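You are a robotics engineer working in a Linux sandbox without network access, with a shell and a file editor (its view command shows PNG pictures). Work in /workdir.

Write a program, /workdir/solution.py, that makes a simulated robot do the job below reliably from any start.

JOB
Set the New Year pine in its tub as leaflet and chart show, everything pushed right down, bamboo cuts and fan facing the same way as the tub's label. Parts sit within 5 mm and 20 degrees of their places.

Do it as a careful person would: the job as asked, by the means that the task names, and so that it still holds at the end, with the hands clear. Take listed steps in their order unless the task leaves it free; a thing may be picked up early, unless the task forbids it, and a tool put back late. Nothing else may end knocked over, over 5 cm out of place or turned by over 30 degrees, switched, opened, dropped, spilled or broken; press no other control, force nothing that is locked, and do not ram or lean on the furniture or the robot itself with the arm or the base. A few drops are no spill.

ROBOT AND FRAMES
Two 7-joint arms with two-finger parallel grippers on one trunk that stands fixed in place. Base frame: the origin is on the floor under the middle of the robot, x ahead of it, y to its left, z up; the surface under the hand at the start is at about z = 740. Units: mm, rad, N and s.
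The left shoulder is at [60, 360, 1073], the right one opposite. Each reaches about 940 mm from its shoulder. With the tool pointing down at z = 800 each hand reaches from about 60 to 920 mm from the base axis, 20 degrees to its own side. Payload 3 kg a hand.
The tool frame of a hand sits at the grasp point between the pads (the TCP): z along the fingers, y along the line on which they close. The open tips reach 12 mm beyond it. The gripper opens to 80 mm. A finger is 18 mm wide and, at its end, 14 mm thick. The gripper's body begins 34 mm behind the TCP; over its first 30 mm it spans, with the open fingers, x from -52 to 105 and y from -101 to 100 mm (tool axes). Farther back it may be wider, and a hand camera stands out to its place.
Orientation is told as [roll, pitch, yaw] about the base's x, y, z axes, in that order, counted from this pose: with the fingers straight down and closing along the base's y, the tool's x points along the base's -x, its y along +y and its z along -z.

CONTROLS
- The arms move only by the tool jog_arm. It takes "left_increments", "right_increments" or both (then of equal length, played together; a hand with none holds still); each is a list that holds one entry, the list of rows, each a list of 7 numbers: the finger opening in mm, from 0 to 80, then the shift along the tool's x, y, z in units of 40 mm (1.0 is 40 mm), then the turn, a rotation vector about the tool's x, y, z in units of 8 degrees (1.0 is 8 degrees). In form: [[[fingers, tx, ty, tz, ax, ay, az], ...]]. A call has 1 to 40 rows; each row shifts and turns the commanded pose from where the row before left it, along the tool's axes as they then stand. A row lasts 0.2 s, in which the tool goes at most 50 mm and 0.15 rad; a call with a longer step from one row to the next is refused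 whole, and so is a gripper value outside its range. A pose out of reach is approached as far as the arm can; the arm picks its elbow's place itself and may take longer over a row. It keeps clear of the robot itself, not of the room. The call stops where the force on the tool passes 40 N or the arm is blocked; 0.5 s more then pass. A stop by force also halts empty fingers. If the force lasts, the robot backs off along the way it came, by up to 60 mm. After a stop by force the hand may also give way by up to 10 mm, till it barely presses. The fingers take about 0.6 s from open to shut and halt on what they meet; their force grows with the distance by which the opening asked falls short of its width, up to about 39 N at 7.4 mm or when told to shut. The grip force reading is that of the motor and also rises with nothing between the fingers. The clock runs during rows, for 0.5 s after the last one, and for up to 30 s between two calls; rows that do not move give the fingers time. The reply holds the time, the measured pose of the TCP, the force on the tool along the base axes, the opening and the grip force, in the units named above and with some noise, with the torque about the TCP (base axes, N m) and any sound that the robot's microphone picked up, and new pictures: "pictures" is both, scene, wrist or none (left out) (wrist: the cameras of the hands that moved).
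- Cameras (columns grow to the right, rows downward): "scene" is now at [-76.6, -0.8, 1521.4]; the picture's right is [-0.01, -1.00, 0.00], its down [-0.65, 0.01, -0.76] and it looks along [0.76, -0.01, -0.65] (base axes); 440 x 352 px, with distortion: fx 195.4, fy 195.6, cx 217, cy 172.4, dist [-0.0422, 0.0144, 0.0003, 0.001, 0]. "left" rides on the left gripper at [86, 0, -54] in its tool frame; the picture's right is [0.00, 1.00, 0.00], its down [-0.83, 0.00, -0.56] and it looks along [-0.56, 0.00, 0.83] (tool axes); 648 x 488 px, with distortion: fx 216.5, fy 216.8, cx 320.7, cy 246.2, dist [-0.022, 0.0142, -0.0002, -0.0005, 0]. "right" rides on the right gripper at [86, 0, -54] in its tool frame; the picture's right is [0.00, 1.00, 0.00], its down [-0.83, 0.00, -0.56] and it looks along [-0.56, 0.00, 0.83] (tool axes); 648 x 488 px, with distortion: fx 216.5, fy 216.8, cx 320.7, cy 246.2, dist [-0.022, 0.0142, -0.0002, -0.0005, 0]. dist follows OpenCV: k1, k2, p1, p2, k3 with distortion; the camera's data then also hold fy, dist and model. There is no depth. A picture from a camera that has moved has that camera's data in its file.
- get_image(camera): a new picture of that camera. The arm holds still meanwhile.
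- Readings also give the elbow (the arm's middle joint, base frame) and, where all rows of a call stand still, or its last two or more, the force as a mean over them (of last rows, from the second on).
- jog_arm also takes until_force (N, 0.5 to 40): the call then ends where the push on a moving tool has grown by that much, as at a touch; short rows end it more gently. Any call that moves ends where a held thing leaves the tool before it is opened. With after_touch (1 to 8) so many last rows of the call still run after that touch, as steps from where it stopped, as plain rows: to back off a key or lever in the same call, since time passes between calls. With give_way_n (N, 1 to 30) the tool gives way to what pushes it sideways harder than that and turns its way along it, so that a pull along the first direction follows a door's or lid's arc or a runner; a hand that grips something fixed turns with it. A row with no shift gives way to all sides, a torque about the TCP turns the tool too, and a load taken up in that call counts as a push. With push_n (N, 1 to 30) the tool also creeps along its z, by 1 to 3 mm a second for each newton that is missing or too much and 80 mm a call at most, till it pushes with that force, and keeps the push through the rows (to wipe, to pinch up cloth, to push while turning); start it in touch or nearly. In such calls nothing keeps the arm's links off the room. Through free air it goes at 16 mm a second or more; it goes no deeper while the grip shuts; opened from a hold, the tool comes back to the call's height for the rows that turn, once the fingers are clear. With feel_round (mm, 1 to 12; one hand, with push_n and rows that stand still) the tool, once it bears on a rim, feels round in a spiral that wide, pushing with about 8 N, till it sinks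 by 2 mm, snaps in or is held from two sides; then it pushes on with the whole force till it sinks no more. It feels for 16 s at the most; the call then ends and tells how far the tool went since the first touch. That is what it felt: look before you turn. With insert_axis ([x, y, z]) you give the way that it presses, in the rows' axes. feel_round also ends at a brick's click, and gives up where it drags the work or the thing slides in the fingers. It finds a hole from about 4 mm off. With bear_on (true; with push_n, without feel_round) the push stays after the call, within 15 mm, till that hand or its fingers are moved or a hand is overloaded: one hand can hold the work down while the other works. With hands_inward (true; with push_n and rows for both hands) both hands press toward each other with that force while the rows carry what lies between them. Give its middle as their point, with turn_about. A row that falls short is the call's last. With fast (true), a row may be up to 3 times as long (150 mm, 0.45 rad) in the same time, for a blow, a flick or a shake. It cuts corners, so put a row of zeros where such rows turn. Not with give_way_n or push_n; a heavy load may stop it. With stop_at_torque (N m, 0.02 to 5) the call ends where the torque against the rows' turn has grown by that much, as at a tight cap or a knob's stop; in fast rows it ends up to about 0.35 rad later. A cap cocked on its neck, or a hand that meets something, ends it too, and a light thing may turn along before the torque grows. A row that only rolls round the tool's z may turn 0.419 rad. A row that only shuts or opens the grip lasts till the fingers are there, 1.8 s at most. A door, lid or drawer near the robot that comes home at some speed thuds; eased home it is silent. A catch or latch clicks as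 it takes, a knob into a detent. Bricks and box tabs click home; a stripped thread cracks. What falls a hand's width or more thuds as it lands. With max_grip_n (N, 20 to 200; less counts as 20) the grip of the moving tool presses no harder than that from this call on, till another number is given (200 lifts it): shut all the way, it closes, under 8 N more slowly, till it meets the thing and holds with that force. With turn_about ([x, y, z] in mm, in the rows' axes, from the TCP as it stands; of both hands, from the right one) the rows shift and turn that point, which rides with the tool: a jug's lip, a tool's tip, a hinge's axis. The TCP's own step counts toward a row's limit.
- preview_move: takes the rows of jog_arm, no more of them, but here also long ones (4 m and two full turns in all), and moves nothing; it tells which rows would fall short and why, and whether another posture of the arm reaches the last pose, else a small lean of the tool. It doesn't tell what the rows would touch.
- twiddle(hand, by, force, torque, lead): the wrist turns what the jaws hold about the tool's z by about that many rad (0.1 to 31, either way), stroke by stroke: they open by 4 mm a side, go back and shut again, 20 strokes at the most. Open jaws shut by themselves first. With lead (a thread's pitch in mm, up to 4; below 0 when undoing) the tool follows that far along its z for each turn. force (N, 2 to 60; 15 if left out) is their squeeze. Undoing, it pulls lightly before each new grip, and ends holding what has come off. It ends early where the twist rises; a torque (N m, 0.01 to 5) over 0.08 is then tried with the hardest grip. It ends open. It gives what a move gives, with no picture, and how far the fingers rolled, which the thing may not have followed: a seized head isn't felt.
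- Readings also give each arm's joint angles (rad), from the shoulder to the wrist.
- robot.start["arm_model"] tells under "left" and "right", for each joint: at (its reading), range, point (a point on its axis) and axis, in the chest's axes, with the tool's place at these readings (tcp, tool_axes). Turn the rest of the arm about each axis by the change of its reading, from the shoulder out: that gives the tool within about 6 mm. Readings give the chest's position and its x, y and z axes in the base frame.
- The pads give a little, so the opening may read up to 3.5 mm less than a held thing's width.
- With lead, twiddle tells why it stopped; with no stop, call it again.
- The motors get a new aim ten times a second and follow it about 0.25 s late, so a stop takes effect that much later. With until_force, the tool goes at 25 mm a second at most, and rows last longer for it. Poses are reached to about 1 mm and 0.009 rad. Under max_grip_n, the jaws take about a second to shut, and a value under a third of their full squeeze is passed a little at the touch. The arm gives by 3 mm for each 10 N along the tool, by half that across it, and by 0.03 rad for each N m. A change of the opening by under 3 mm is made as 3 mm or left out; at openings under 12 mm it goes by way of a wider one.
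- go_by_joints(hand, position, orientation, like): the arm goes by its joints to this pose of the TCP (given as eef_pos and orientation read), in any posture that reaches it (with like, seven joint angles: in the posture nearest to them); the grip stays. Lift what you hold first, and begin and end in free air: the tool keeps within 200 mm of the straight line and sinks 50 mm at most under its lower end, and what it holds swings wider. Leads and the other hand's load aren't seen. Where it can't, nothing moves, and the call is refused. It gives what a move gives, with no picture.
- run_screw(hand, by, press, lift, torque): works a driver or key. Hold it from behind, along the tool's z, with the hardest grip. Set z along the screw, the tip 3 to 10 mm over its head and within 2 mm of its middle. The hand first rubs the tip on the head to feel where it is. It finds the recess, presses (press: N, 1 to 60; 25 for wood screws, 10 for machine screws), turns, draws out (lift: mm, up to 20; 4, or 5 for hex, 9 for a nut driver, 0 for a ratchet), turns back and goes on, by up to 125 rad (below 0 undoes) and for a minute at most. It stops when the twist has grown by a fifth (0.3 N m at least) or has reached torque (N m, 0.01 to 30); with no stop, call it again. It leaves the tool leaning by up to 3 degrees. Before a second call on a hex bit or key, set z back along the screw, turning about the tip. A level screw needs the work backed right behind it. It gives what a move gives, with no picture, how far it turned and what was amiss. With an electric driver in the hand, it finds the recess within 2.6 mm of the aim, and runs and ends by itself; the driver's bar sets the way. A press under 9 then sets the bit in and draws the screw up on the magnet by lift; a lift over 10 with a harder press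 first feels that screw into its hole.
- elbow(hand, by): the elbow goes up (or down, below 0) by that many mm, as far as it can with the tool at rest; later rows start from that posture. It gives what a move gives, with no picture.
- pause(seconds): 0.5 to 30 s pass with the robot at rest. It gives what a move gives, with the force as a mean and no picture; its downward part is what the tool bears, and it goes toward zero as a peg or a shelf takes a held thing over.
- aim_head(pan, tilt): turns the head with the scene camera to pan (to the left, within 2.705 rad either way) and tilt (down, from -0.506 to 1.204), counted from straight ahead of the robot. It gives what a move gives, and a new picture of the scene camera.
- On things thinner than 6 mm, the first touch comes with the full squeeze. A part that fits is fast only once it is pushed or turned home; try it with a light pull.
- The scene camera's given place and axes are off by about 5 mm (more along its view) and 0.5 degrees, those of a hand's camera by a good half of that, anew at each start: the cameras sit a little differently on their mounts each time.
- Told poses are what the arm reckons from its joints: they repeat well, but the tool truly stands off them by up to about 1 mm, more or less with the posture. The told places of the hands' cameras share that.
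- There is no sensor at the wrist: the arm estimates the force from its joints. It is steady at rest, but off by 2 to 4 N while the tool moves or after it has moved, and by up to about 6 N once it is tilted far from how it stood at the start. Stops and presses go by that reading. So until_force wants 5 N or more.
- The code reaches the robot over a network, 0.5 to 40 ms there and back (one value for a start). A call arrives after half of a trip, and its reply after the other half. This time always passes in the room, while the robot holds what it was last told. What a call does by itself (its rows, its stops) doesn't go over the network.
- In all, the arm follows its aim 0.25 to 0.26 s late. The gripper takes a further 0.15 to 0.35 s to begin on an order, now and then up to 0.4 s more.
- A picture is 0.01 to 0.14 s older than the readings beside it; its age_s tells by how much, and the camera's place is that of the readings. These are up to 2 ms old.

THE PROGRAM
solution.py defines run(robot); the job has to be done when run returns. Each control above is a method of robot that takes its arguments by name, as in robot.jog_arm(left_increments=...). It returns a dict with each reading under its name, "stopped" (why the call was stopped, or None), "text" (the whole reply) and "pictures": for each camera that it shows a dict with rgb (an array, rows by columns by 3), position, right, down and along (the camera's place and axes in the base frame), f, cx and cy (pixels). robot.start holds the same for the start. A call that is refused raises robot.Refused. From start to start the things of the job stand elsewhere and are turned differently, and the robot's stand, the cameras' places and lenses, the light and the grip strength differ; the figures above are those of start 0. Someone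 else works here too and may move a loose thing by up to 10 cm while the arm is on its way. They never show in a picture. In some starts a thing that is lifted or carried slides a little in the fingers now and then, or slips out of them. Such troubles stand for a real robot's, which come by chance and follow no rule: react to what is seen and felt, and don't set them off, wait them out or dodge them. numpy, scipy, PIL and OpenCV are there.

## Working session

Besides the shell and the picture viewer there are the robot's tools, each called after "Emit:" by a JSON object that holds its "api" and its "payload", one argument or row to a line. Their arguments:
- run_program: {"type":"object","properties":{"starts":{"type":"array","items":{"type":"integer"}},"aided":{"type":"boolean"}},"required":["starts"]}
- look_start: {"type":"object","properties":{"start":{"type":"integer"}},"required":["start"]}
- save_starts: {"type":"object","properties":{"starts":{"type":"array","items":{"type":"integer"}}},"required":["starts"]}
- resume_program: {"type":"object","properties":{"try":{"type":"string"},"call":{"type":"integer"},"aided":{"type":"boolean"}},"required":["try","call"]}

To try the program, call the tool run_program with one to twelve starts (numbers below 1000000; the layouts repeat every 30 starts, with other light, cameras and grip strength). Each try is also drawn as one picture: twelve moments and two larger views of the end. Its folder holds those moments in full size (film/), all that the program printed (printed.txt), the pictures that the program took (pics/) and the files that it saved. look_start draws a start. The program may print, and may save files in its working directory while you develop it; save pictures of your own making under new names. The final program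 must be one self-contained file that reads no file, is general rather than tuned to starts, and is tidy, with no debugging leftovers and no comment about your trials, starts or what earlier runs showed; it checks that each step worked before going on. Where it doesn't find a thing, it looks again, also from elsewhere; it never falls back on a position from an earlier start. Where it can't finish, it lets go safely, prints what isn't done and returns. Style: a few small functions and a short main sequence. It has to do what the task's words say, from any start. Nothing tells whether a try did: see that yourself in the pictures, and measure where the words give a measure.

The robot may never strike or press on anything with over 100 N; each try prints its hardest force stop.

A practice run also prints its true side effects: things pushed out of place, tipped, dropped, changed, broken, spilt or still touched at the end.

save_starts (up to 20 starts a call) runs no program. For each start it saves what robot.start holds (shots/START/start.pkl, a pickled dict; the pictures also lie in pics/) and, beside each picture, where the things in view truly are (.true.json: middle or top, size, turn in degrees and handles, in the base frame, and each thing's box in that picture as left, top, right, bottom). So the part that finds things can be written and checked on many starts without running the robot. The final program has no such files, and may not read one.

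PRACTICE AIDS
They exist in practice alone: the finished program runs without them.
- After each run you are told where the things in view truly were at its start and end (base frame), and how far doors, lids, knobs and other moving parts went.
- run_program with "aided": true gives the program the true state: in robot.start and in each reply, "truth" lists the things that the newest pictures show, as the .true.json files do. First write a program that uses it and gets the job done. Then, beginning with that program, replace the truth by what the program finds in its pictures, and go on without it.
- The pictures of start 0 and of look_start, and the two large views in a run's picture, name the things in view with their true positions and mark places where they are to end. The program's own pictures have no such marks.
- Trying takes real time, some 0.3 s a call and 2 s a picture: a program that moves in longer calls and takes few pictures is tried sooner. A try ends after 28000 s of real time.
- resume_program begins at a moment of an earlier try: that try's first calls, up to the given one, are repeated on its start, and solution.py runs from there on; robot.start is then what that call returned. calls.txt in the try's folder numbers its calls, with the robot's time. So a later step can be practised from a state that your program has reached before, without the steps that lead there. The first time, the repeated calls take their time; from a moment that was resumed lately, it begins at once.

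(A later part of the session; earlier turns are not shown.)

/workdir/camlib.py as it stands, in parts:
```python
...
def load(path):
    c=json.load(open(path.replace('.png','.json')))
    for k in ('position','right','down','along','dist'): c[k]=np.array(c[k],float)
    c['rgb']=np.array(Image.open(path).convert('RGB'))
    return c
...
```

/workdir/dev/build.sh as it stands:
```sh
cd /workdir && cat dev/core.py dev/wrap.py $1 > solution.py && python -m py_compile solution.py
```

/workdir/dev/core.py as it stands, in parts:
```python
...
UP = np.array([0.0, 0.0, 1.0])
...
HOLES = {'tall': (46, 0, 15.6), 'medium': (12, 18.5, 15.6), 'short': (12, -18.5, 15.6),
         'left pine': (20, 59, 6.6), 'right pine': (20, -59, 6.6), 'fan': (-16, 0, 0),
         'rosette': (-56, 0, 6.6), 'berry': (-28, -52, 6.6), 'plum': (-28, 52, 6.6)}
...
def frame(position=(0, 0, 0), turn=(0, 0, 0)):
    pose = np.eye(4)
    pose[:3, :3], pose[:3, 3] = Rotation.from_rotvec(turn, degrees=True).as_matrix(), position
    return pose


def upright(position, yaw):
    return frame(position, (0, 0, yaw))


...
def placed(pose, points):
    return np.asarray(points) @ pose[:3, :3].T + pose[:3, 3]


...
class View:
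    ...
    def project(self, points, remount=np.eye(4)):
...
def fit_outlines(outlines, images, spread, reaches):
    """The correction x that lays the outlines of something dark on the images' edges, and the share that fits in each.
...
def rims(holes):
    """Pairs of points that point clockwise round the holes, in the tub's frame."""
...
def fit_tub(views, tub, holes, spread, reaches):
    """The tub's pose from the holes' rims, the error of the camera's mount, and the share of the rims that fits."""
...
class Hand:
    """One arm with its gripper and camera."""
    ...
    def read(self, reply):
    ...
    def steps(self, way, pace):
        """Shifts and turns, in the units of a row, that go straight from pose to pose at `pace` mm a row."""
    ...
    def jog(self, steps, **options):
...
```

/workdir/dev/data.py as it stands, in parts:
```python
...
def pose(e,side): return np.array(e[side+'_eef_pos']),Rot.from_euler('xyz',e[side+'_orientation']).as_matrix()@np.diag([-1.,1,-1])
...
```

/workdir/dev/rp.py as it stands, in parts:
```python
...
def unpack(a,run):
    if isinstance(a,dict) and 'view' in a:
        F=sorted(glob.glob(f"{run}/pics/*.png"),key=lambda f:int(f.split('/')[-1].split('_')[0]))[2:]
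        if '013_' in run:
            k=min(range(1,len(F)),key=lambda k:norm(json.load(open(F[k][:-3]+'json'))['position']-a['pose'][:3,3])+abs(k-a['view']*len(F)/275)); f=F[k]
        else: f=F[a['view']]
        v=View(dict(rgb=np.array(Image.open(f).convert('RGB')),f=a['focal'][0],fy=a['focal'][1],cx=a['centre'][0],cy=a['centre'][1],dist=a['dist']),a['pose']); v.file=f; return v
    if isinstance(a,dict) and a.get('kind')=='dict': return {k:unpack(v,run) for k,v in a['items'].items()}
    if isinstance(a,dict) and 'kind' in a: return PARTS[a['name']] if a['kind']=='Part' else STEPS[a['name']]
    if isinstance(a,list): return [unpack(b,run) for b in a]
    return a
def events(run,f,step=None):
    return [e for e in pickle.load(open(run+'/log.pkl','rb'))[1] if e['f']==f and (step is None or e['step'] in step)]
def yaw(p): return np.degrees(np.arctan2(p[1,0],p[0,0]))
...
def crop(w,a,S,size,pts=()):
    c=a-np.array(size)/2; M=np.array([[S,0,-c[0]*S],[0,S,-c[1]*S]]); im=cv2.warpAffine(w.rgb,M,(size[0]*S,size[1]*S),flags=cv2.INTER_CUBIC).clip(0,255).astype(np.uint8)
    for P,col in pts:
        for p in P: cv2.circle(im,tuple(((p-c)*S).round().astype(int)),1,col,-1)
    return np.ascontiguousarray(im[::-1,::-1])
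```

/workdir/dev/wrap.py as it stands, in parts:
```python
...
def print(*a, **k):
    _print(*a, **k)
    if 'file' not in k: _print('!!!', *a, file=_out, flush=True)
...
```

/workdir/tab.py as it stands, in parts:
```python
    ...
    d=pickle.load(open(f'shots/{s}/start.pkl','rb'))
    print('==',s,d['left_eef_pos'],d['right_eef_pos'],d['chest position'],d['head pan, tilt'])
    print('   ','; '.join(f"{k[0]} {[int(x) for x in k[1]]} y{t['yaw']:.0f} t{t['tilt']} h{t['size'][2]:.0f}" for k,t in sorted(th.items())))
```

View /tmp/a.png

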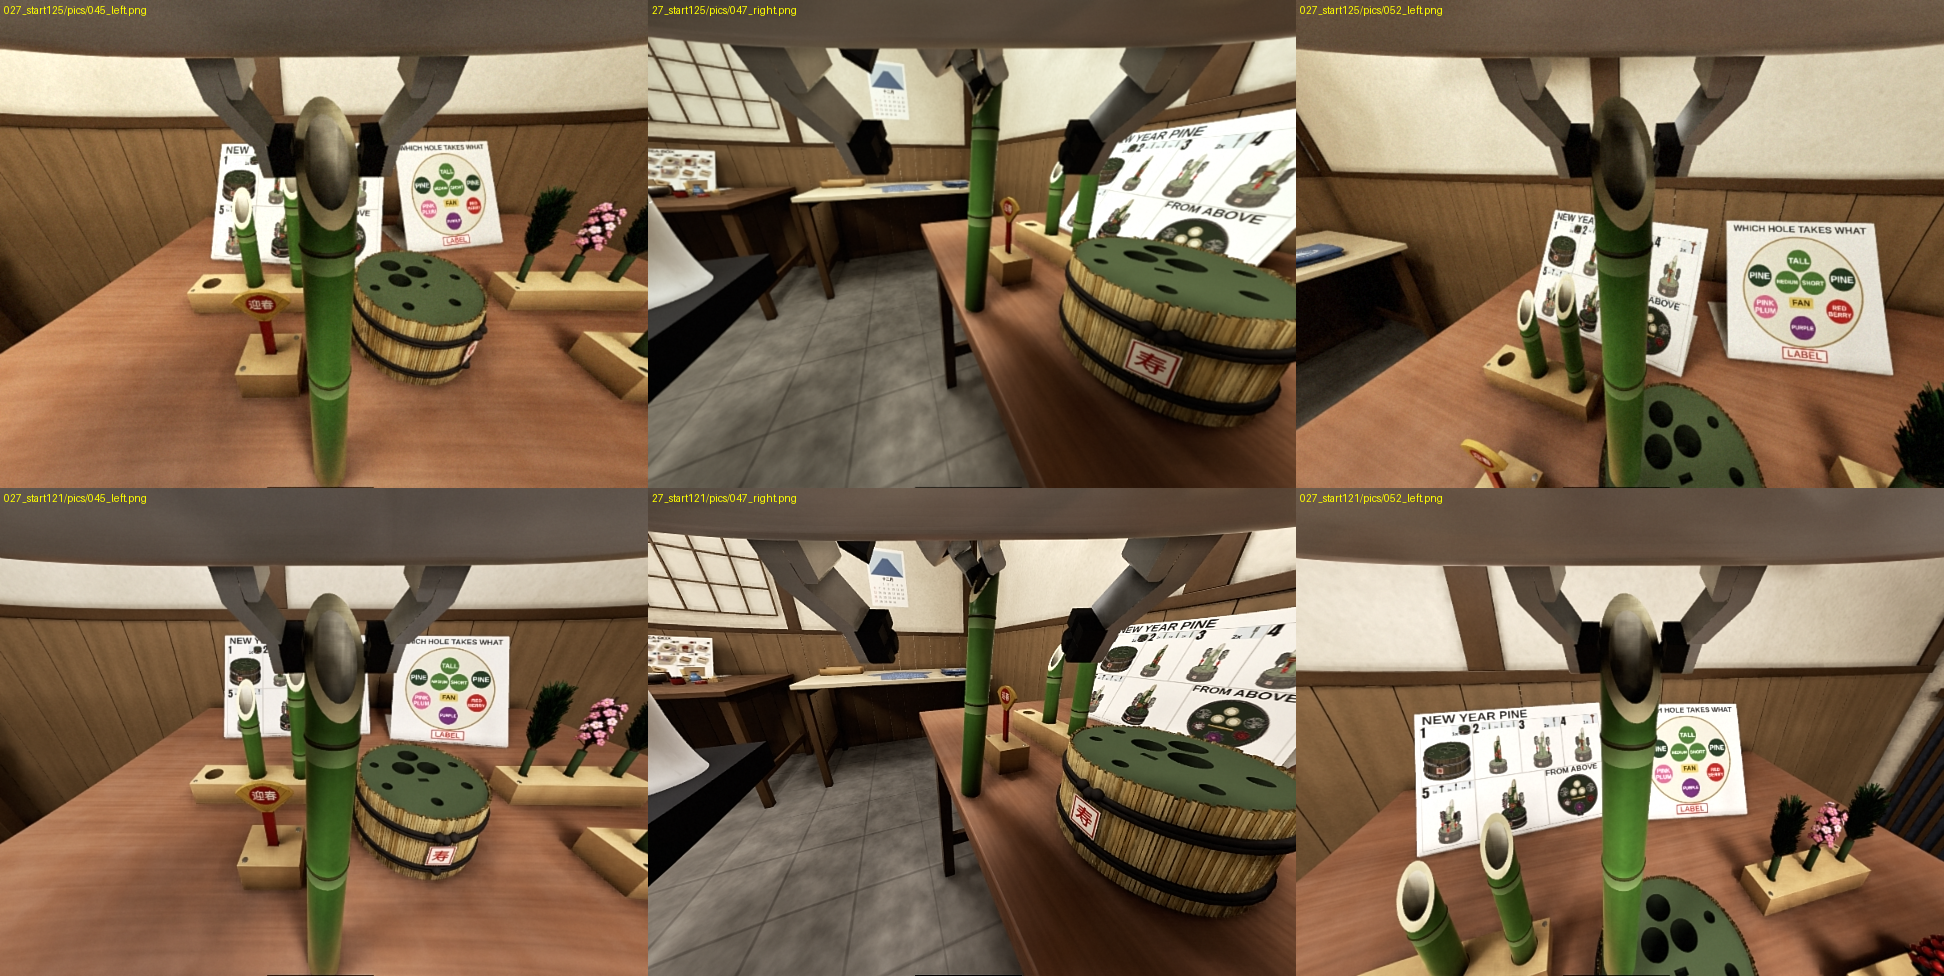

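```bash
cd /workdir && python - <<'EOF'
import pickle
for s in (120,121,125,126):
    L,E=pickle.load(open(f'/workdir/runs/027_start{s}/log.pkl','rb'))
    print(s,[(l['n'],l['left_wrist_force'],l['left_finger_gap'],l['left_grasp_force']) for l in L if l['n'] in (31,32,33,34,38)])
EOF
cat > dev/x7.py <<'EOF'
def _run(robot):
    class R: pass
    start = robot.start
    hand = Hand.__new__(Hand); hand.robot, hand.side, hand.sign, hand.opening, hand.bias, hand.held = robot, 'left', 1, 0, np.zeros(3), None
    hand.read(start); z0 = hand.pose[2, 3]
    def show(tag, r):
        t = [t for t in r.get('truth') or [] if t['name'] == 'tall bamboo']
        print(tag, round(hand.pose[2, 3] - z0, 1), r['left_wrist_force'], r['left_finger_gap'], r['left_grasp_force'], [(q['foot_top_z'][0] - 748, q['tilt']) for q in t], (r['stopped'] or '')[:60])
    r = hand.jog(hand.steps([frame(42 * UP) @ hand.pose], 15), pictures='wrist', until_force=8); show('pull', r)
    for k in range(3):
        r = hand.jog(hand.steps([frame(50 * UP) @ hand.pose], 40), pictures='wrist'); show('up', r)
EOF
sh dev/build.sh dev/x7.py
```

```text
120 [(31, [-0.4, 2.3, -0.2], 54.1, 0.0), (32, [-0.1, 2.8, -0.9], 29.3, 26.1), (33, [0.1, 2.0, -3.7], 29.3, 25.8), (34, [0.5, 1.1, -1.6], 29.1, 26.0), (38, [0.3, 1.5, -2.7], 29.1, 26.2)]
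121 [(31, [-0.5, 1.1, -1.0], 54.0, 0.0), (32, [-0.5, 1.0, -1.0], 29.3, 37.8), (33, [-0.6, -1.0, -1.1], 28.9, 37.1), (34, [0.6, 0.8, 0.2], 28.5, 35.7), (38, [0.3, -1.5, -1.1], 28.5, 35.1)]
125 [(31, [-1.8, -0.5, -0.7], 54.0, 0.0), (32, [-1.8, -0.5, -0.7], 29.3, 32.6), (33, [0.0, -1.1, -2.2], 28.9, 33.8), (34, [0.1, -2.3, -0.1], 28.9, 32.8), (38, [0.6, -2.6, -1.4], 28.9, 33.3)]
126 [(31, [-0.1, 0.4, -0.1], 54.1, 0.1), (32, [0.0, 0.6, -0.2], 28.9, 44.2), (33, [1.1, -1.0, -0.7], 28.9, 44.1), (34, [-0.1, -0.4, -2.0], 28.9, 43.9), (38, [0.3, -0.9, -0.5], 28.9, 44.2)]
```

Emit:
{"api": "resume_program", "payload": {
  "try": "027_start125",
  "call": 32,
  "aided": true
}}

```text
start 125: the program ran to its end; ended at 78 s after 4 calls; force stops 0; side effects: kd tall is still touched; picture: runs/028_start125/film.png
truly, at the start (base frame, mm): straw tub middle [701.0, 27.0, 790.0], turned -56.0 degrees; tall bamboo middle [770.0, 360.0, 898.0], turned -90.0 degrees; medium bamboo middle [770.0, 200.0, 873.0], turned -90.0 degrees; short bamboo middle [770.0, 280.0, 850.0], turned -90.0 degrees; pine sprig middle [772.0, -199.0, 851.0], turned -90.0 degrees; pine sprig middle [770.0, -358.0, 851.0], turned -90.0 degrees; gold fan middle [629.0, 220.0, 815.0], turned -90.0 degrees; plum blossom sprig middle [770.0, -280.0, 839.0], turned -90.0 degrees; red berry sprig middle [630.0, -220.0, 829.0], turned -90.0 degrees; purple rosette middle [630.0, -320.0, 796.0], turned -90.0 degrees
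truly, at the end (base frame, mm): straw tub middle [701.0, 27.0, 790.0], turned -56.0 degrees; tall bamboo middle [770.0, 361.0, 1076.0], turned -93.0 degrees; medium bamboo middle [770.0, 200.0, 873.0], turned -90.0 degrees; short bamboo middle [770.0, 280.0, 850.0], turned -90.0 degrees; pine sprig middle [772.0, -199.0, 851.0], turned -90.0 degrees; pine sprig middle [770.0, -358.0, 851.0], turned -90.0 degrees; gold fan middle [629.0, 220.0, 815.0], turned -90.0 degrees; plum blossom sprig middle [770.0, -280.0, 839.0], turned -90.0 degrees; red berry sprig middle [630.0, -220.0, 829.0], turned -90.0 degrees; purple rosette middle [630.0, -320.0, 796.0], turned -90.0 degrees; new year pine leaflet middle [994.0, 225.0, 873.0], turned -98.0 degrees
pull 41.5 [-0.6, -2.0, -2.3] 28.9 33.7 [(28.0, 0)] 
up 91.4 [-0.7, -3.5, -0.2] 28.9 33.3 [(78.0, 0)] 
up 142.5 [-0.9, 1.2, -0.1] 28.9 33.1 [(129.0, 0)] 
up 191.9 [0.4, -2.7, -1.5] 28.9 32.8 [(178.0, 0)]
```

```bash
cd /workdir/dev && cat > c6.py <<'EOF'
from rp import *
run='../runs/027_start124'
ev=events(run,'fit_tub'); e=ev[1]
V=unpack(e['args'][0],run); guess=e['args'][1]
tub,rem,sh=fit_tub(V,guess,HOLES,(20, 20, 20, 10, 6, 6, 10, 0.6, 0.6, 0.6), (10, 5, 2.5, 2))
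print(tub[:3,3],yaw(tub),rem[:3,3],Rotation.from_matrix(rem[:3,:3]).as_rotvec(degrees=True),sh)
P=rims(HOLES)[0]; ims=[]
for w in V:
    ims.append(crop(w,w.project(guess[:3,3]),3,(200,160),[(w.project(placed(guess,P)),(255,0,0)),(w.project(placed(tub,P),rem),(255,255,0))]))
Image.fromarray(np.vstack([np.hstack(ims[:2]),np.hstack(ims[2:])])).save('/tmp/a.png')
for reaches in ((10,10,5,2.5,2),(10,7,5,3,2.5,2),(6,4,2.5,2),(10,5,5,5,2.5,2)):
    tub,rem,sh=fit_tub(V,guess,HOLES,(20, 20, 20, 10, 6, 6, 10, 0.6, 0.6, 0.6), reaches)
    print(reaches,tub[:3,3],yaw(tub),rem[:3,3],Rotation.from_matrix(rem[:3,:3]).as_rotvec(degrees=True),sh)
EOF
python c6.py
```

```text
[755.88  32.35 834.05] 10.566242178811523 [ 2.46 -8.3   0.78] [-0.14  0.32 -0.89] [0.75 0.77 1.   0.26]
(10, 10, 5, 2.5, 2) [755.88  32.35 834.05] 10.566252229804016 [ 2.46 -8.3   0.78] [-0.14  0.32 -0.89] [0.75 0.77 1.   0.26]
(10, 7, 5, 3, 2.5, 2) [755.86  32.38 834.63] 10.595527059810623 [ 2.55 -7.69  0.81] [-0.08  0.32 -0.93] [0.8  0.8  1.   0.23]
(6, 4, 2.5, 2) [755.87  32.36 834.21] 10.577442995743327 [ 2.49 -8.11  0.8 ] [-0.11  0.32 -0.91] [0.76 0.78 1.   0.24]
(10, 5, 5, 5, 2.5, 2) [755.88  32.35 834.05] 10.566231380592582 [ 2.46 -8.3   0.78] [-0.14  0.32 -0.89] [0.75 0.77 1.   0.26]
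```

View /tmp/a.png

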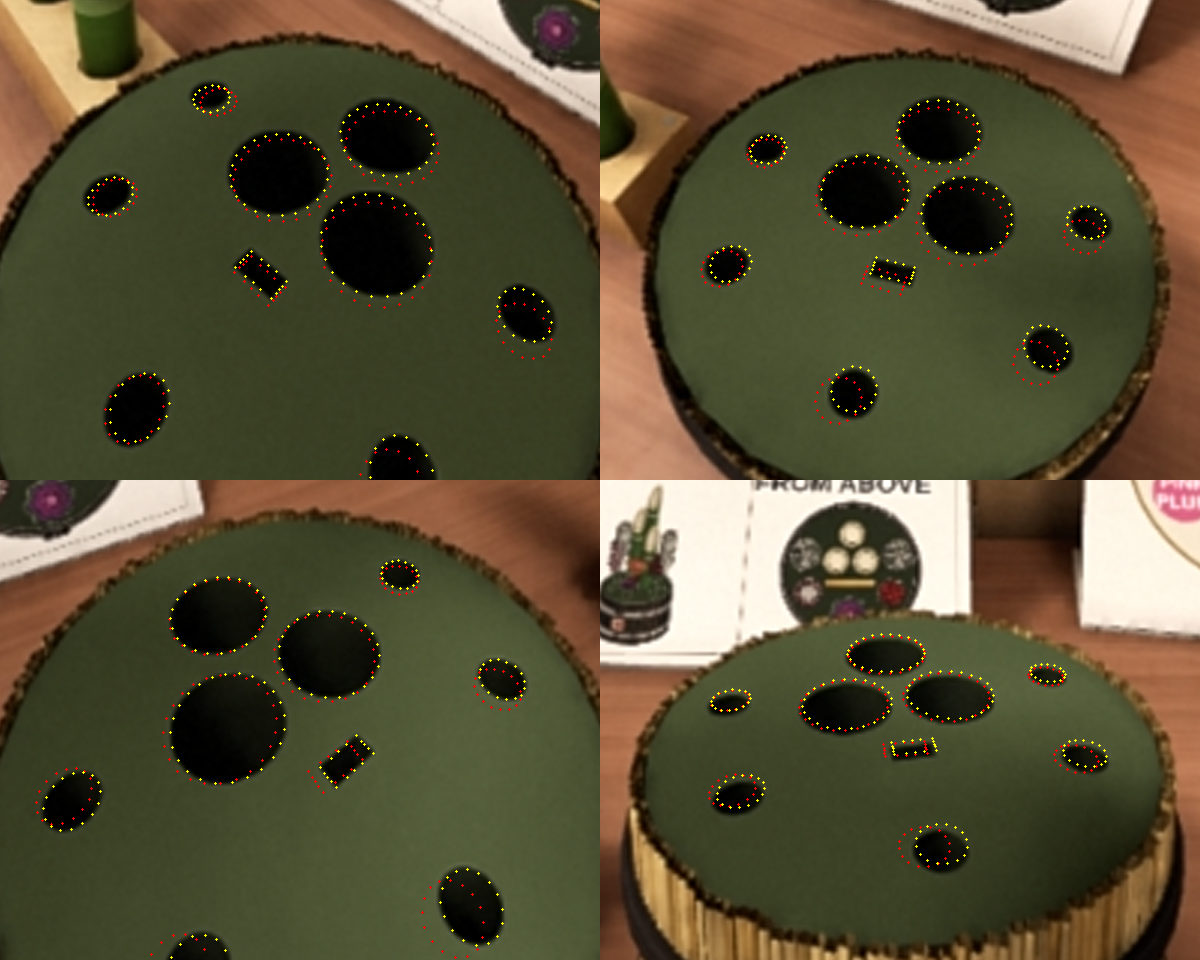

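```bash
cd /workdir/dev && cat > c7.py <<'EOF'
from rp import *
run='../runs/027_start124'
ev=events(run,'fit_tub'); e=ev[1]
V=unpack(e['args'][0],run); guess=e['args'][1]
L=pickle.load(open(run+'/log.pkl','rb'))[0]
for w in V:
    j=json.load(open(w.file[:-3]+'json')); print(w.file[-14:],j['position'],w.pose[:3,3],j.get('age_s'),j['f'],j['cx'],j['cy'],j['dist'])
print(json.load(open(run+'/pics/000_right.json')))
S=(20, 20, 20, 10, 6, 6, 10, 0.6, 0.6, 0.6)
def rep(tag,tub,rem,sh): print(tag,tub[:3,3],round(yaw(tub),2),rem[:3,3],Rotation.from_matrix(rem[:3,:3]).as_rotvec(degrees=True),sh)
for k in range(4):
    rep(f'without {k}',*fit_tub([w for i,w in enumerate(V) if i!=k],guess,HOLES,S,(10,5,2.5,2)))
for k in range(4):
    rep(f'only {k}',*fit_tub([V[k]],guess,HOLES,(20,20,20,10),(10,5,2.5,2)))
rep('wide',*fit_tub(V,guess,HOLES,(20,20,20,10,6,6,10,3,3,3),(10,5,2.5,2)))
for l in L:
    if 16<=l['n']<=20: print(l['n'],l['right_eef_pos'],l['right_orientation'],l['right_joint angles'],l['right_wrist_force'])
EOF
python c7.py
```

```text
/021_right.png [673.2, -71.6, 1015.3] [ 673.81  -71.4  1015.12] 0.046 216.5 320.7 246.2 [-0.022, 0.0142, -0.0002, -0.0005, 0]
/022_right.png [658.1, -18.7, 1029.5] [ 658.27  -19.02 1029.06] 0.033 216.5 320.7 246.2 [-0.022, 0.0142, -0.0002, -0.0005, 0]
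/024_right.png [644.7, 93.3, 1016.0] [ 645.98   93.3  1015.41] 0.032 216.5 320.7 246.2 [-0.022, 0.0142, -0.0002, -0.0005, 0]
/025_right.png [556.6, 28.0, 971.4] [558.1   27.82 970.96] 0.053 216.5 320.7 246.2 [-0.022, 0.0142, -0.0002, -0.0005, 0]
{'position': [472.8, -204.2, 1157.3], 'right': [0.0008, 1.0, -0.003], 'down': [0.8244, 0.0011, 0.5659], 'along': [0.566, -0.003, -0.8244], 'f': 216.5, 'cx': 320.7, 'cy': 246.2, 'fy': 216.8, 'dist': [-0.022, 0.0142, -0.0002, -0.0005, 0], 'model': 'radial', 'age_s': 0.031}
without 0 [757.83  28.41 831.54] 9.22 [ 2.75 -9.21  5.44] [-0.03 -0.94 -0.34] [0.95 1.   0.98]
without 1 [755.71  32.58 818.52] 10.19 [  2.58 -23.31   5.72] [-0.25  0.12 -0.57] [0.73 1.   1.  ]
without 2 [754.26  37.17 837.19] 11.15 [ 6.58 -6.67  3.99] [-0.27  0.65 -1.35] [0.98 1.   0.89]
without 3 [755.78  32.46 839.07] 10.71 [ 2.73 -4.09  1.57] [ 0.23  0.35 -1.03] [0.98 1.   0.85]
only 0 [756.98  31.18 845.23] 9.75 [0. 0. 0.] [0. 0. 0.] [1.]
only 1 [759.88  30.29 843.85] 9.5 [0. 0. 0.] [0. 0. 0.] [1.]
only 2 [757.06  29.87 841.31] 9.69 [0. 0. 0.] [0. 0. 0.] [1.]
only 3 [755.09  30.35 840.81] 9.54 [0. 0. 0.] [0. 0. 0.] [0.99]
wide [755.8   32.4  834.33] 10.69 [ 2.42 -8.13  0.72] [-0.13  0.39 -0.99] [0.77 0.77 1.   0.23]
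16 [739.5, 5.8, 1021.5] [0.007, -0.609, 0.866] [0.459, 0.52, 0.031, 1.656, 0.497, 0.442, -0.782] [0.2, 0.7, 2.0]
17 [738.9, 18.5, 980.0] [0.0, -0.042, 0.44] [0.653, 0.852, -0.244, 1.045, 0.192, 1.223, -0.009] [0.7, -0.3, 0.5]
18 [733.5, 42.2, 1022.0] [-0.005, -0.611, -0.522] [1.136, 0.822, -0.735, 1.312, -0.059, 0.901, 1.206] [0.1, -1.1, 0.8]
19 [656.9, 27.2, 994.5] [0.005, -0.78, -0.005] [1.396, 0.574, -0.887, 1.981, -0.377, 0.159, 1.096] [0.3, 0.4, 2.2]
20 [655.5, 28.1, 1099.3] [0.004, -0.78, -0.002] [1.461, 0.379, -0.934, 1.92, -0.414, 0.37, 1.005] [-0.1, -0.1, 0.7]
```

```bash
cd /workdir/dev && cat > c8.py <<'EOF'
from rp import *
S=(20, 20, 20, 10, 6, 6, 10, 0.6, 0.6, 0.6)
def told(w):
    j=json.load(open(w.file[:-3]+'json')); c=np.eye(4)
    c[:3,:3]=Rotation.from_matrix(np.transpose([j[k] for k in ('right','down','along')])).as_matrix(); c[:3,3]=j['position']; return c
def rep(tub,rem,sh): return f"{tub[:3,3]} {yaw(tub):.1f} {rem[:3,3].round(1)} {Rotation.from_matrix(rem[:3,:3]).as_rotvec(degrees=True).round(1)} {sh.min():.2f}"
for run in sorted(glob.glob('../runs/027_*')):
    for e in events(run,'fit_tub')[:2]:
        V=unpack(e['args'][0],run); guess=e['args'][1]
        a=rep(*fit_tub(V,guess,HOLES,S,(10,5,2.5,2))); d=[inv(w.pose)@told(w) for w in V]
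        for w in V: w.pose=told(w)
        print(run[-3:],a,'| told',rep(*fit_tub(V,guess,HOLES,S,(10,5,2.5,2))),'|',np.max([norm(x[:3,3]) for x in d]).round(1),np.max([norm(Rotation.from_matrix(x[:3,:3]).as_rotvec(degrees=True)) for x in d]).round(2))
EOF
python c8.py
```

```text
120 [756.11  -8.99 840.07] 21.2 [ 0.6 -0.8  0.1] [-0.4  0.3 -0.4] 0.99 | told [755.81  -9.5  840.42] 21.1 [ 0.2 -0.7 -0.5] [-0.3  0.2 -0.3] 0.99 | 0.7 0.15
120 [756.    -9.11 839.63] 21.1 [-2.3  0.6 -1.5] [-0.4  0.3 -0.3] 1.00 | told [755.71  -8.7  838.07] 21.3 [-2.5 -0.5 -1.1] [-0.4  0.5 -0.3] 1.00 | 0.8 0.17
121 [700.08  24.89 840.01] 0.5 [ 2.6  1.1 -3.3] [-0.4  0.3 -0. ] 0.98 | told [700.25  24.95 840.35] 0.5 [ 3.   1.4 -4. ] [-0.4  0.3  0.1] 0.98 | 1.2 0.11
121 [699.56  25.98 839.91] 0.6 [ 2.7 -1.2 -0.6] [-0.4  0.4  0.2] 1.00 | told [699.31  25.66 838.98] 0.7 [ 2.5 -1.7 -0.4] [-0.4  0.3  0. ] 1.00 | 1.0 0.15
122 [755.09 -22.49 839.78] -30.5 [ 1.5  0.9 -2.4] [-0.2 -0.1  0.2] 0.98 | told [754.41 -22.61 840.68] -30.7 [ 1.2  1.3 -3.4] [-0.2 -0.2  0.3] 0.98 | 0.5 0.13
122 [755.2  -22.4  839.42] -30.3 [-0.2 -1.9  3.1] [-0.1  0.3 -0.1] 0.99 | told [755.74 -22.69 838.71] -30.5 [ 0.1 -1.7  4. ] [-0.1  0.1 -0.1] 0.99 | 1.3 0.1
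123 [738.54 -30.03 838.82] 10.8 [ 1.1 -3.2  4.8] [-0.2  0.1 -0.2] 0.96 | told [738.39 -29.9  839.82] 11.0 [ 1.1 -2.8  4.3] [-0.2  0.2 -0.3] 0.96 | 0.6 0.1
123 [739.08 -29.9  840.01] 10.8 [ 2.5 -2.9 -1.9] [-0.1 -0.3 -0.4] 0.98 | told [739.98 -30.23 840.12] 10.4 [ 3.1 -2.4 -0.6] [-0.2 -0.5 -0.2] 0.98 | 1.5 0.13
124 [756.67  30.58 840.35] 10.3 [ 2.  -0.9 -7.3] [-0.3  0.4 -0. ] 1.00 | told [757.31  30.12 841.1 ] 10.3 [ 1.7  0.2 -7.5] [-0.2  0.4 -0.1] 1.00 | 0.9 0.12
124 [755.88  32.35 834.05] 10.6 [ 2.5 -8.3  0.8] [-0.1  0.3 -0.9] 0.26 | told [755.39  32.15 834.99] 10.4 [ 3.3 -7.7  1.9] [ 0.   0.1 -0.8] 0.17 | 1.6 0.12
125 [700.47  26.66 840.12] 33.7 [ 0.6 -0.3  0.3] [-0.1  0.1  0.4] 0.99 | told [699.99  26.2  841.03] 33.7 [ 0.1 -0.1 -0.3] [-0.   0.1  0.4] 0.99 | 0.8 0.07
125 [700.26  26.76 840.03] 33.9 [-0.6 -1.2  0.4] [-0.2  0.2 -0. ] 0.97 | told [700.92  27.19 838.85] 33.7 [ 0.8 -1.4  1.8] [-0.2  0.   0.1] 0.97 | 1.1 0.1
126 [723.52 -17.56 839.65] 30.8 [-0.1 -0.3 -3.2] [-0.3  0.5  0. ] 1.00 | told [723.34 -17.08 840.77] 30.6 [ 1.2 -0.  -3.4] [-0.3  0.2  0. ] 1.00 | 0.8 0.15
126 [723.59 -17.12 839.68] 30.5 [-2.   1.3 -5.4] [ 0.   0.  -0.1] 1.00 | told [724.12 -17.83 839.09] 30.6 [-2.3  1.4 -4.2] [ 0.  -0.  -0.3] 1.00 | 1.1 0.08
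127 [694.36 -21.1  839.7 ] -8.1 [-1.6 -0.3 -2.9] [-0.2  0.   0. ] 1.00 | told [693.68 -21.06 840.88] -8.1 [-1.7  0.  -4.3] [-0.2  0.   0. ] 1.00 | 1.1 0.09
127 [694.01 -20.46 839.08] -8.0 [-0.6 -3.5  0.3] [-0.1 -0.1  0.4] 1.00 | told [694.34 -19.68 837.84] -7.9 [-0.  -3.7  1.5] [-0.1  0.   0.3] 1.00 | 1.0 0.15
128 [735.55 -19.02 838.73] -32.5 [ 0.7 -0.7  0.1] [ 0.1 -0.1  0.2] 0.95 | told [736.12 -18.47 840.02] -32.4 [ 0.7  0.3 -0.2] [-0.   0.2  0.1] 0.95 | 0.8 0.24
128 [735.95 -17.9  841.84] -32.7 [ 4.5 -0.3  3.1] [-0.1  0.1 -0.1] 0.95 | told [735.57 -17.64 840.41] -32.9 [ 4.6 -1.2  3.9] [-0.1  0.1  0. ] 0.95 | 1.1 0.11
129 [768.12 -18.78 839.97] 29.7 [0.1 1.4 2.6] [-0.2  0.2 -0. ] 0.96 | told [768.24 -18.92 841.26] 29.7 [0.3 2.2 1.9] [-0.2  0.  -0.1] 0.96 | 0.8 0.07
129 [767.57 -19.01 840.83] 29.4 [-2.4  3.8 -6. ] [-0.2  0.1  0.3] 1.00 | told [766.74 -18.69 838.6 ] 29.6 [-2.9  1.5 -5.5] [-0.2  0.3  0.3] 1.00 | 1.1 0.09
130 [769.93  -3.18 839.89] -29.7 [-1.5 -1.5  1.1] [-0.   0.1 -0.4] 0.98 | told [769.58  -2.87 840.69] -29.7 [-1.5 -1.3  0.6] [-0.   0.1 -0.2] 0.98 | 0.5 0.11
130 [770.32  -3.43 839.36] -29.9 [ 2.  -1.7 -6.9] [-0.2  0.   0.1] 1.00 | told [770.88  -3.96 838.76] -29.7 [ 1.5 -1.2 -6. ] [-0.2  0.2 -0. ] 1.00 | 1.6 0.09
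131 [734.62 -49.6  840.36] 15.5 [-0.2 -0.7  1.4] [-0.2  0.1 -0.2] 0.96 | told [734.54 -50.1  840.3 ] 15.5 [-1.1 -1.   1.1] [-0.2  0.1 -0.2] 0.96 | 0.9 0.09
131 [734.8  -50.94 839.41] 15.6 [ 2.6  0.3 -5.5] [-0.2  0.2  0.1] 1.00 | told [733.73 -50.66 837.44] 15.6 [ 3.2 -1.8 -5. ] [-0.3  0.2  0. ] 1.00 | 1.1 0.11
```

```bash
cd /workdir/dev && cat > c9.py <<'EOF'
from rp import *
import copy
def fit(V,guess,extra):
    pairs=rims(HOLES); sp=np.r_[20,20,20,10,6,6,10,.6,.6,.6,extra]
    def outl(x):
        pose,rem=guess@upright(x[:3],x[3]),frame(x[4:7],x[7:10]); out=[]
        for w in V:
            u=copy.copy(w); u.focal=w.focal*(1+x[10]/100); u.centre=w.centre+x[11:13]; u.dist=[w.dist[0]+x[13]/100,*w.dist[1:]]
            out.append(u.project(placed(pose@frame(turn=(*x[14:16],0)),pairs),rem))
        return out
    x,sh=fit_outlines(outl,[w.rgb[...,1] for w in V],sp,(10,5,2.5,2))
    return f'{(guess@upright(x[:3],x[3]))[:3,3]} {x[4:7].round(1)} {x[7:10].round(1)} lens {x[10:14].round(1)} tilt {x[14:].round(1)} {sh}'
for s,k in ((124,1),(124,0),(129,1),(123,0),(120,0)):
    run=f'../runs/027_start{s}'; e=events(run,'fit_tub')[k]; V=unpack(e['args'][0],run); guess=e['args'][1]
    print(s,k,V[0].focal,V[0].centre)
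    for ex in ((2,.01,.01,.01,.01,.01),(.01,5,5,.01,.01,.01),(2,5,5,2,.01,.01),(.01,.01,.01,.01,1,1)): print('   ',fit(V,guess,ex))
    L=pickle.load(open(run+'/log.pkl','rb'))[0]; side=('left','right')[k]
    print('   ',[l[side+'_joint angles'][:4] for l in L if e['n']-6<=l['n']<=e['n']-3])
EOF
python c9.py
```

```text
124 1 [216.5 216.8] [320.7 246.2]
    [755.8  32.6 836.8] [ 3.1 -4.8 -2.2] [ 0.3  0.3 -1. ] lens [ 2.2 -0.  -0.  -0. ] tilt [ 0. -0.] [0.85 1.   0.99 0.17]
    [755.82  32.41 834.37] [ 2.7 -8.8  4.5] [ 1.5  0.  -1. ] lens [ 0.  -1.  -6.9 -0. ] tilt [ 0. -0.] [0.67 0.96 1.   0.44]
    [755.79  32.46 834.27] [ 2.6 -8.4  8.5] [ 1.3  0.  -1. ] lens [-1.4 -1.3 -5.5 -2.1] tilt [ 0. -0.] [0.58 0.99 0.98 0.48]
    [755.81  32.53 833.95] [ 1.4 -7.8  0.7] [-0.   0.6 -0.7] lens [ 0. -0. -0. -0.] tilt [ 0.8 -0.5] [0.79 0.79 0.99 0.29]
    [[0.459, 0.52, 0.031, 1.656], [0.653, 0.852, -0.244, 1.045], [1.136, 0.822, -0.735, 1.312], [1.396, 0.574, -0.887, 1.981]]
124 0 [216.5 216.8] [320.7 246.2]
    [756.68  30.58 840.34] [ 2.  -0.9 -7.2] [-0.3  0.4 -0. ] lens [-0.1 -0.  -0.  -0. ] tilt [-0. -0.] [1. 1. 1. 1.]
    [756.69  30.59 840.34] [ 2.1 -0.9 -7. ] [-0.1  0.2 -0.1] lens [-0.  -0.9 -0.6  0. ] tilt [-0. -0.] [1. 1. 1. 1.]
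    [756.69  30.58 840.21] [ 2.1 -1.5 -5.2] [ 0.1  0.2 -0.1] lens [-0.7 -0.8 -1.9 -0. ] tilt [-0. -0.] [1. 1. 1. 1.]
    [756.68  30.58 840.36] [ 2.2 -1.  -7.4] [-0.3  0.4 -0.1] lens [-0. -0. -0.  0.] tilt [-0.1 -0. ] [1. 1. 1. 1.]
    [[0.473, 0.459, -0.061, 1.744], [0.681, 0.742, -0.346, 1.258], [1.21, 0.754, -0.852, 1.527], [1.442, 0.55, -0.986, 2.119]]
129 1 [216.5 216.8] [320.7 246.2]
    [767.58 -19.02 840.77] [-2.4  3.6 -5.5] [-0.3  0.1  0.3] lens [-0.3 -0.   0.   0. ] tilt [-0.  0.] [1. 1. 1. 1.]
    [767.58 -19.03 840.83] [-2.4  3.9 -6.4] [-0.4 -0.   0.3] lens [-0.  -0.4  0.7  0. ] tilt [0. 0.] [1. 1. 1. 1.]
    [767.58 -19.03 840.8 ] [-2.4  3.9 -6.7] [-0.3 -0.   0.3] lens [ 0.2 -0.4  0.2  0.4] tilt [0. 0.] [1. 1. 1. 1.]
    [767.58 -19.   840.8 ] [-2.3  4.2 -5.8] [-0.1  0.1  0.3] lens [-0. -0.  0.  0.] tilt [-0.   0.2] [1. 1. 1. 1.]
    [[0.463, 0.468, -0.044, 1.728], [0.661, 0.773, -0.326, 1.194], [1.194, 0.77, -0.84, 1.489], [1.426, 0.548, -0.969, 2.096]]
123 0 [216.5 216.8] [320.7 246.2]
    [738.54 -30.03 838.86] [ 1.2 -3.   4.2] [-0.2  0.1 -0.2] lens [ 0.4 -0.  -0.  -0. ] tilt [-0.  0.] [0.96 1.   0.96 1.  ]
    [738.54 -30.02 838.77] [ 1.2 -3.4  5.5] [ 0.1  0.  -0.2] lens [-0.  -0.2 -1.3 -0. ] tilt [-0.  0.] [0.96 1.   0.96 1.  ]
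    [738.54 -30.02 838.73] [ 1.2 -3.6  6.3] [ 0.1  0.  -0.2] lens [-0.4 -0.2 -1.5 -0.2] tilt [-0.  0.] [0.96 1.   0.96 1.  ]
    [738.54 -30.03 838.81] [ 1.3 -3.1  4.8] [-0.2  0.  -0.2] lens [ 0. -0. -0. -0.] tilt [-0.1  0.1] [0.96 1.   0.96 1.  ]
    [[0.475, 0.483, 0.028, 1.719], [0.679, 0.792, -0.257, 1.152], [1.176, 0.782, -0.747, 1.393], [1.45, 0.565, -0.93, 2.023]]
120 0 [216.5 216.8] [320.7 246.2]
    [756.11  -8.98 840.09] [ 0.6 -0.7 -0.1] [-0.4  0.3 -0.4] lens [ 0.1 -0.  -0.  -0. ] tilt [-0.  0.] [0.99 1.   1.   1.  ]
    [756.11  -8.98 840.06] [ 0.6 -0.9  0.6] [-0.2  0.1 -0.4] lens [-0.  -0.7 -0.8  0. ] tilt [ 0. -0.] [0.99 1.   1.   1.  ]
    [756.12  -8.99 840.  ] [ 0.6 -1.2  1.3] [ 0.   0.1 -0.4] lens [-0.3 -0.6 -1.8  0.2] tilt [ 0. -0.] [0.99 1.   1.   1.  ]
    [756.11  -8.99 840.07] [ 0.6 -0.7  0.1] [-0.4  0.3 -0.4] lens [ 0. -0. -0. -0.] tilt [-0.  0.] [0.99 1.   1.   1.  ]
    [[0.468, 0.489, 0.007, 1.709], [0.67, 0.798, -0.278, 1.147], [1.182, 0.782, -0.78, 1.419], [1.433, 0.567, -0.935, 2.037]]
```

```bash
cd /workdir/dev && cat > c10.py <<'EOF'
from rp import *
from multiprocessing import Pool
def fit(V,guess,sp,play):
    pairs=rims(HOLES); sp=np.r_[sp,[play]*12]
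    def outl(x):
        pose,rem=guess@upright(x[:3],x[3]),frame(x[4:7],x[7:10])
        return [w.project(placed(pose,pairs)+p,rem) for w,p in zip(V,x[10:].reshape(-1,3))]
    x,sh=fit_outlines(outl,[w.rgb[...,1] for w in V],sp,(10,5,2.5,2))
    return np.r_[(guess@upright(x[:3],x[3]))[:3,3],x[4:10],sh.min(),np.abs(x[10:]).max()]
CFG=[((20,20,20,10,6,6,10,.6,.6,.6),.001),((20,20,20,10,2,2,4,.3,.3,.3),.3),((20,20,20,10,2,2,4,.3,.3,.3),.5),((20,20,3,10,2,2,4,.3,.3,.3),.3),((20,20,1,10,2,2,4,.3,.3,.3),.3)]
def one(a):
    run,k=a; e=events(run,'fit_tub')[k]; V=unpack(e['args'][0],run); t=e['truth'].get('straw tub')
    t=t['centre'][:2] if t else (757,31)
    R=np.array([fit(V,e['args'][1],*c) for c in CFG]); R[:,:3]-=[*t,840]; return R
runs=sorted(glob.glob('../runs/02[23]_*'))+['../runs/027_start124']
R=np.array(Pool(4).map(one,[(r,k) for r in runs for k in (0,1)]))
for i,c in enumerate(CFG):
    print(c,'\n  rms',np.sqrt((R[:-1,i,:9]**2).mean(0)),'max',np.abs(R[:-1,i,:3]).max(0),'share',R[:-1,i,9].min(),'play',R[:-1,i,10].max().round(2),'diff to first',np.sqrt(((R[:-1,i,3:9]-R[:-1,0,3:9])**2).mean(0)),'\n  124:',R[-1,i])
EOF
nproc; time OMP_NUM_THREADS=1 OPENBLAS_NUM_THREADS=1 python c10.py
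```

```text
2
((20, 20, 20, 10, 6, 6, 10, 0.6, 0.6, 0.6), 0.001) 
  rms [0.57 0.61 0.66 2.16 1.76 3.63 0.26 0.24 0.22] max [1.33 2.08 1.8 ] share 0.9285714285714286 play 0.0 diff to first [0. 0. 0. 0. 0. 0.] 
  124: [-1.12  1.35 -5.95  2.46 -8.3   0.78 -0.14  0.32 -0.89  0.26  0.  ]
((20, 20, 20, 10, 2, 2, 4, 0.3, 0.3, 0.3), 0.3) 
  rms [0.56 0.61 0.59 1.92 1.51 3.56 0.21 0.15 0.16] max [1.36 2.09 1.74] share 0.9285714285714286 play 0.37 diff to first [0.48 0.34 0.18 0.05 0.12 0.08] 
  124: [-0.68  1.26 -3.74  2.28 -5.32  2.05  0.15  0.19 -0.61  0.95  1.16]
((20, 20, 20, 10, 2, 2, 4, 0.3, 0.3, 0.3), 0.5) 
  rms [0.55 0.62 0.64 1.85 1.35 3.53 0.21 0.13 0.15] max [1.35 2.05 1.93] share 0.9285714285714286 play 0.45 diff to first [0.56 0.49 0.24 0.05 0.14 0.1 ] 
  124: [-0.22  0.76 -1.7   2.08 -4.12  1.89  0.01  0.06 -0.51  0.99  1.6 ]
((20, 20, 3, 10, 2, 2, 4, 0.3, 0.3, 0.3), 0.3) 
  rms [0.56 0.61 0.55 1.92 1.52 3.57 0.21 0.15 0.16] max [1.35 2.09 1.63] share 0.9285714285714286 play 0.37 diff to first [0.48 0.34 0.18 0.05 0.12 0.08] 
  124: [-0.66  1.3  -3.36  2.31 -5.06  2.    0.14  0.19 -0.61  0.95  1.2 ]
((20, 20, 1, 10, 2, 2, 4, 0.3, 0.3, 0.3), 0.3) 
  rms [0.55 0.61 0.36 1.92 1.58 3.57 0.22 0.15 0.16] max [1.34 2.09 1.06] share 0.9285714285714286 play 0.36 diff to first [0.49 0.38 0.18 0.05 0.12 0.08] 
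  124: [-0.57  1.48 -1.93  2.43 -4.12  1.77  0.07  0.2  -0.61  0.92  1.35]
real	0m33.016s
user	1m3.918s
sys	0m0.360s
```

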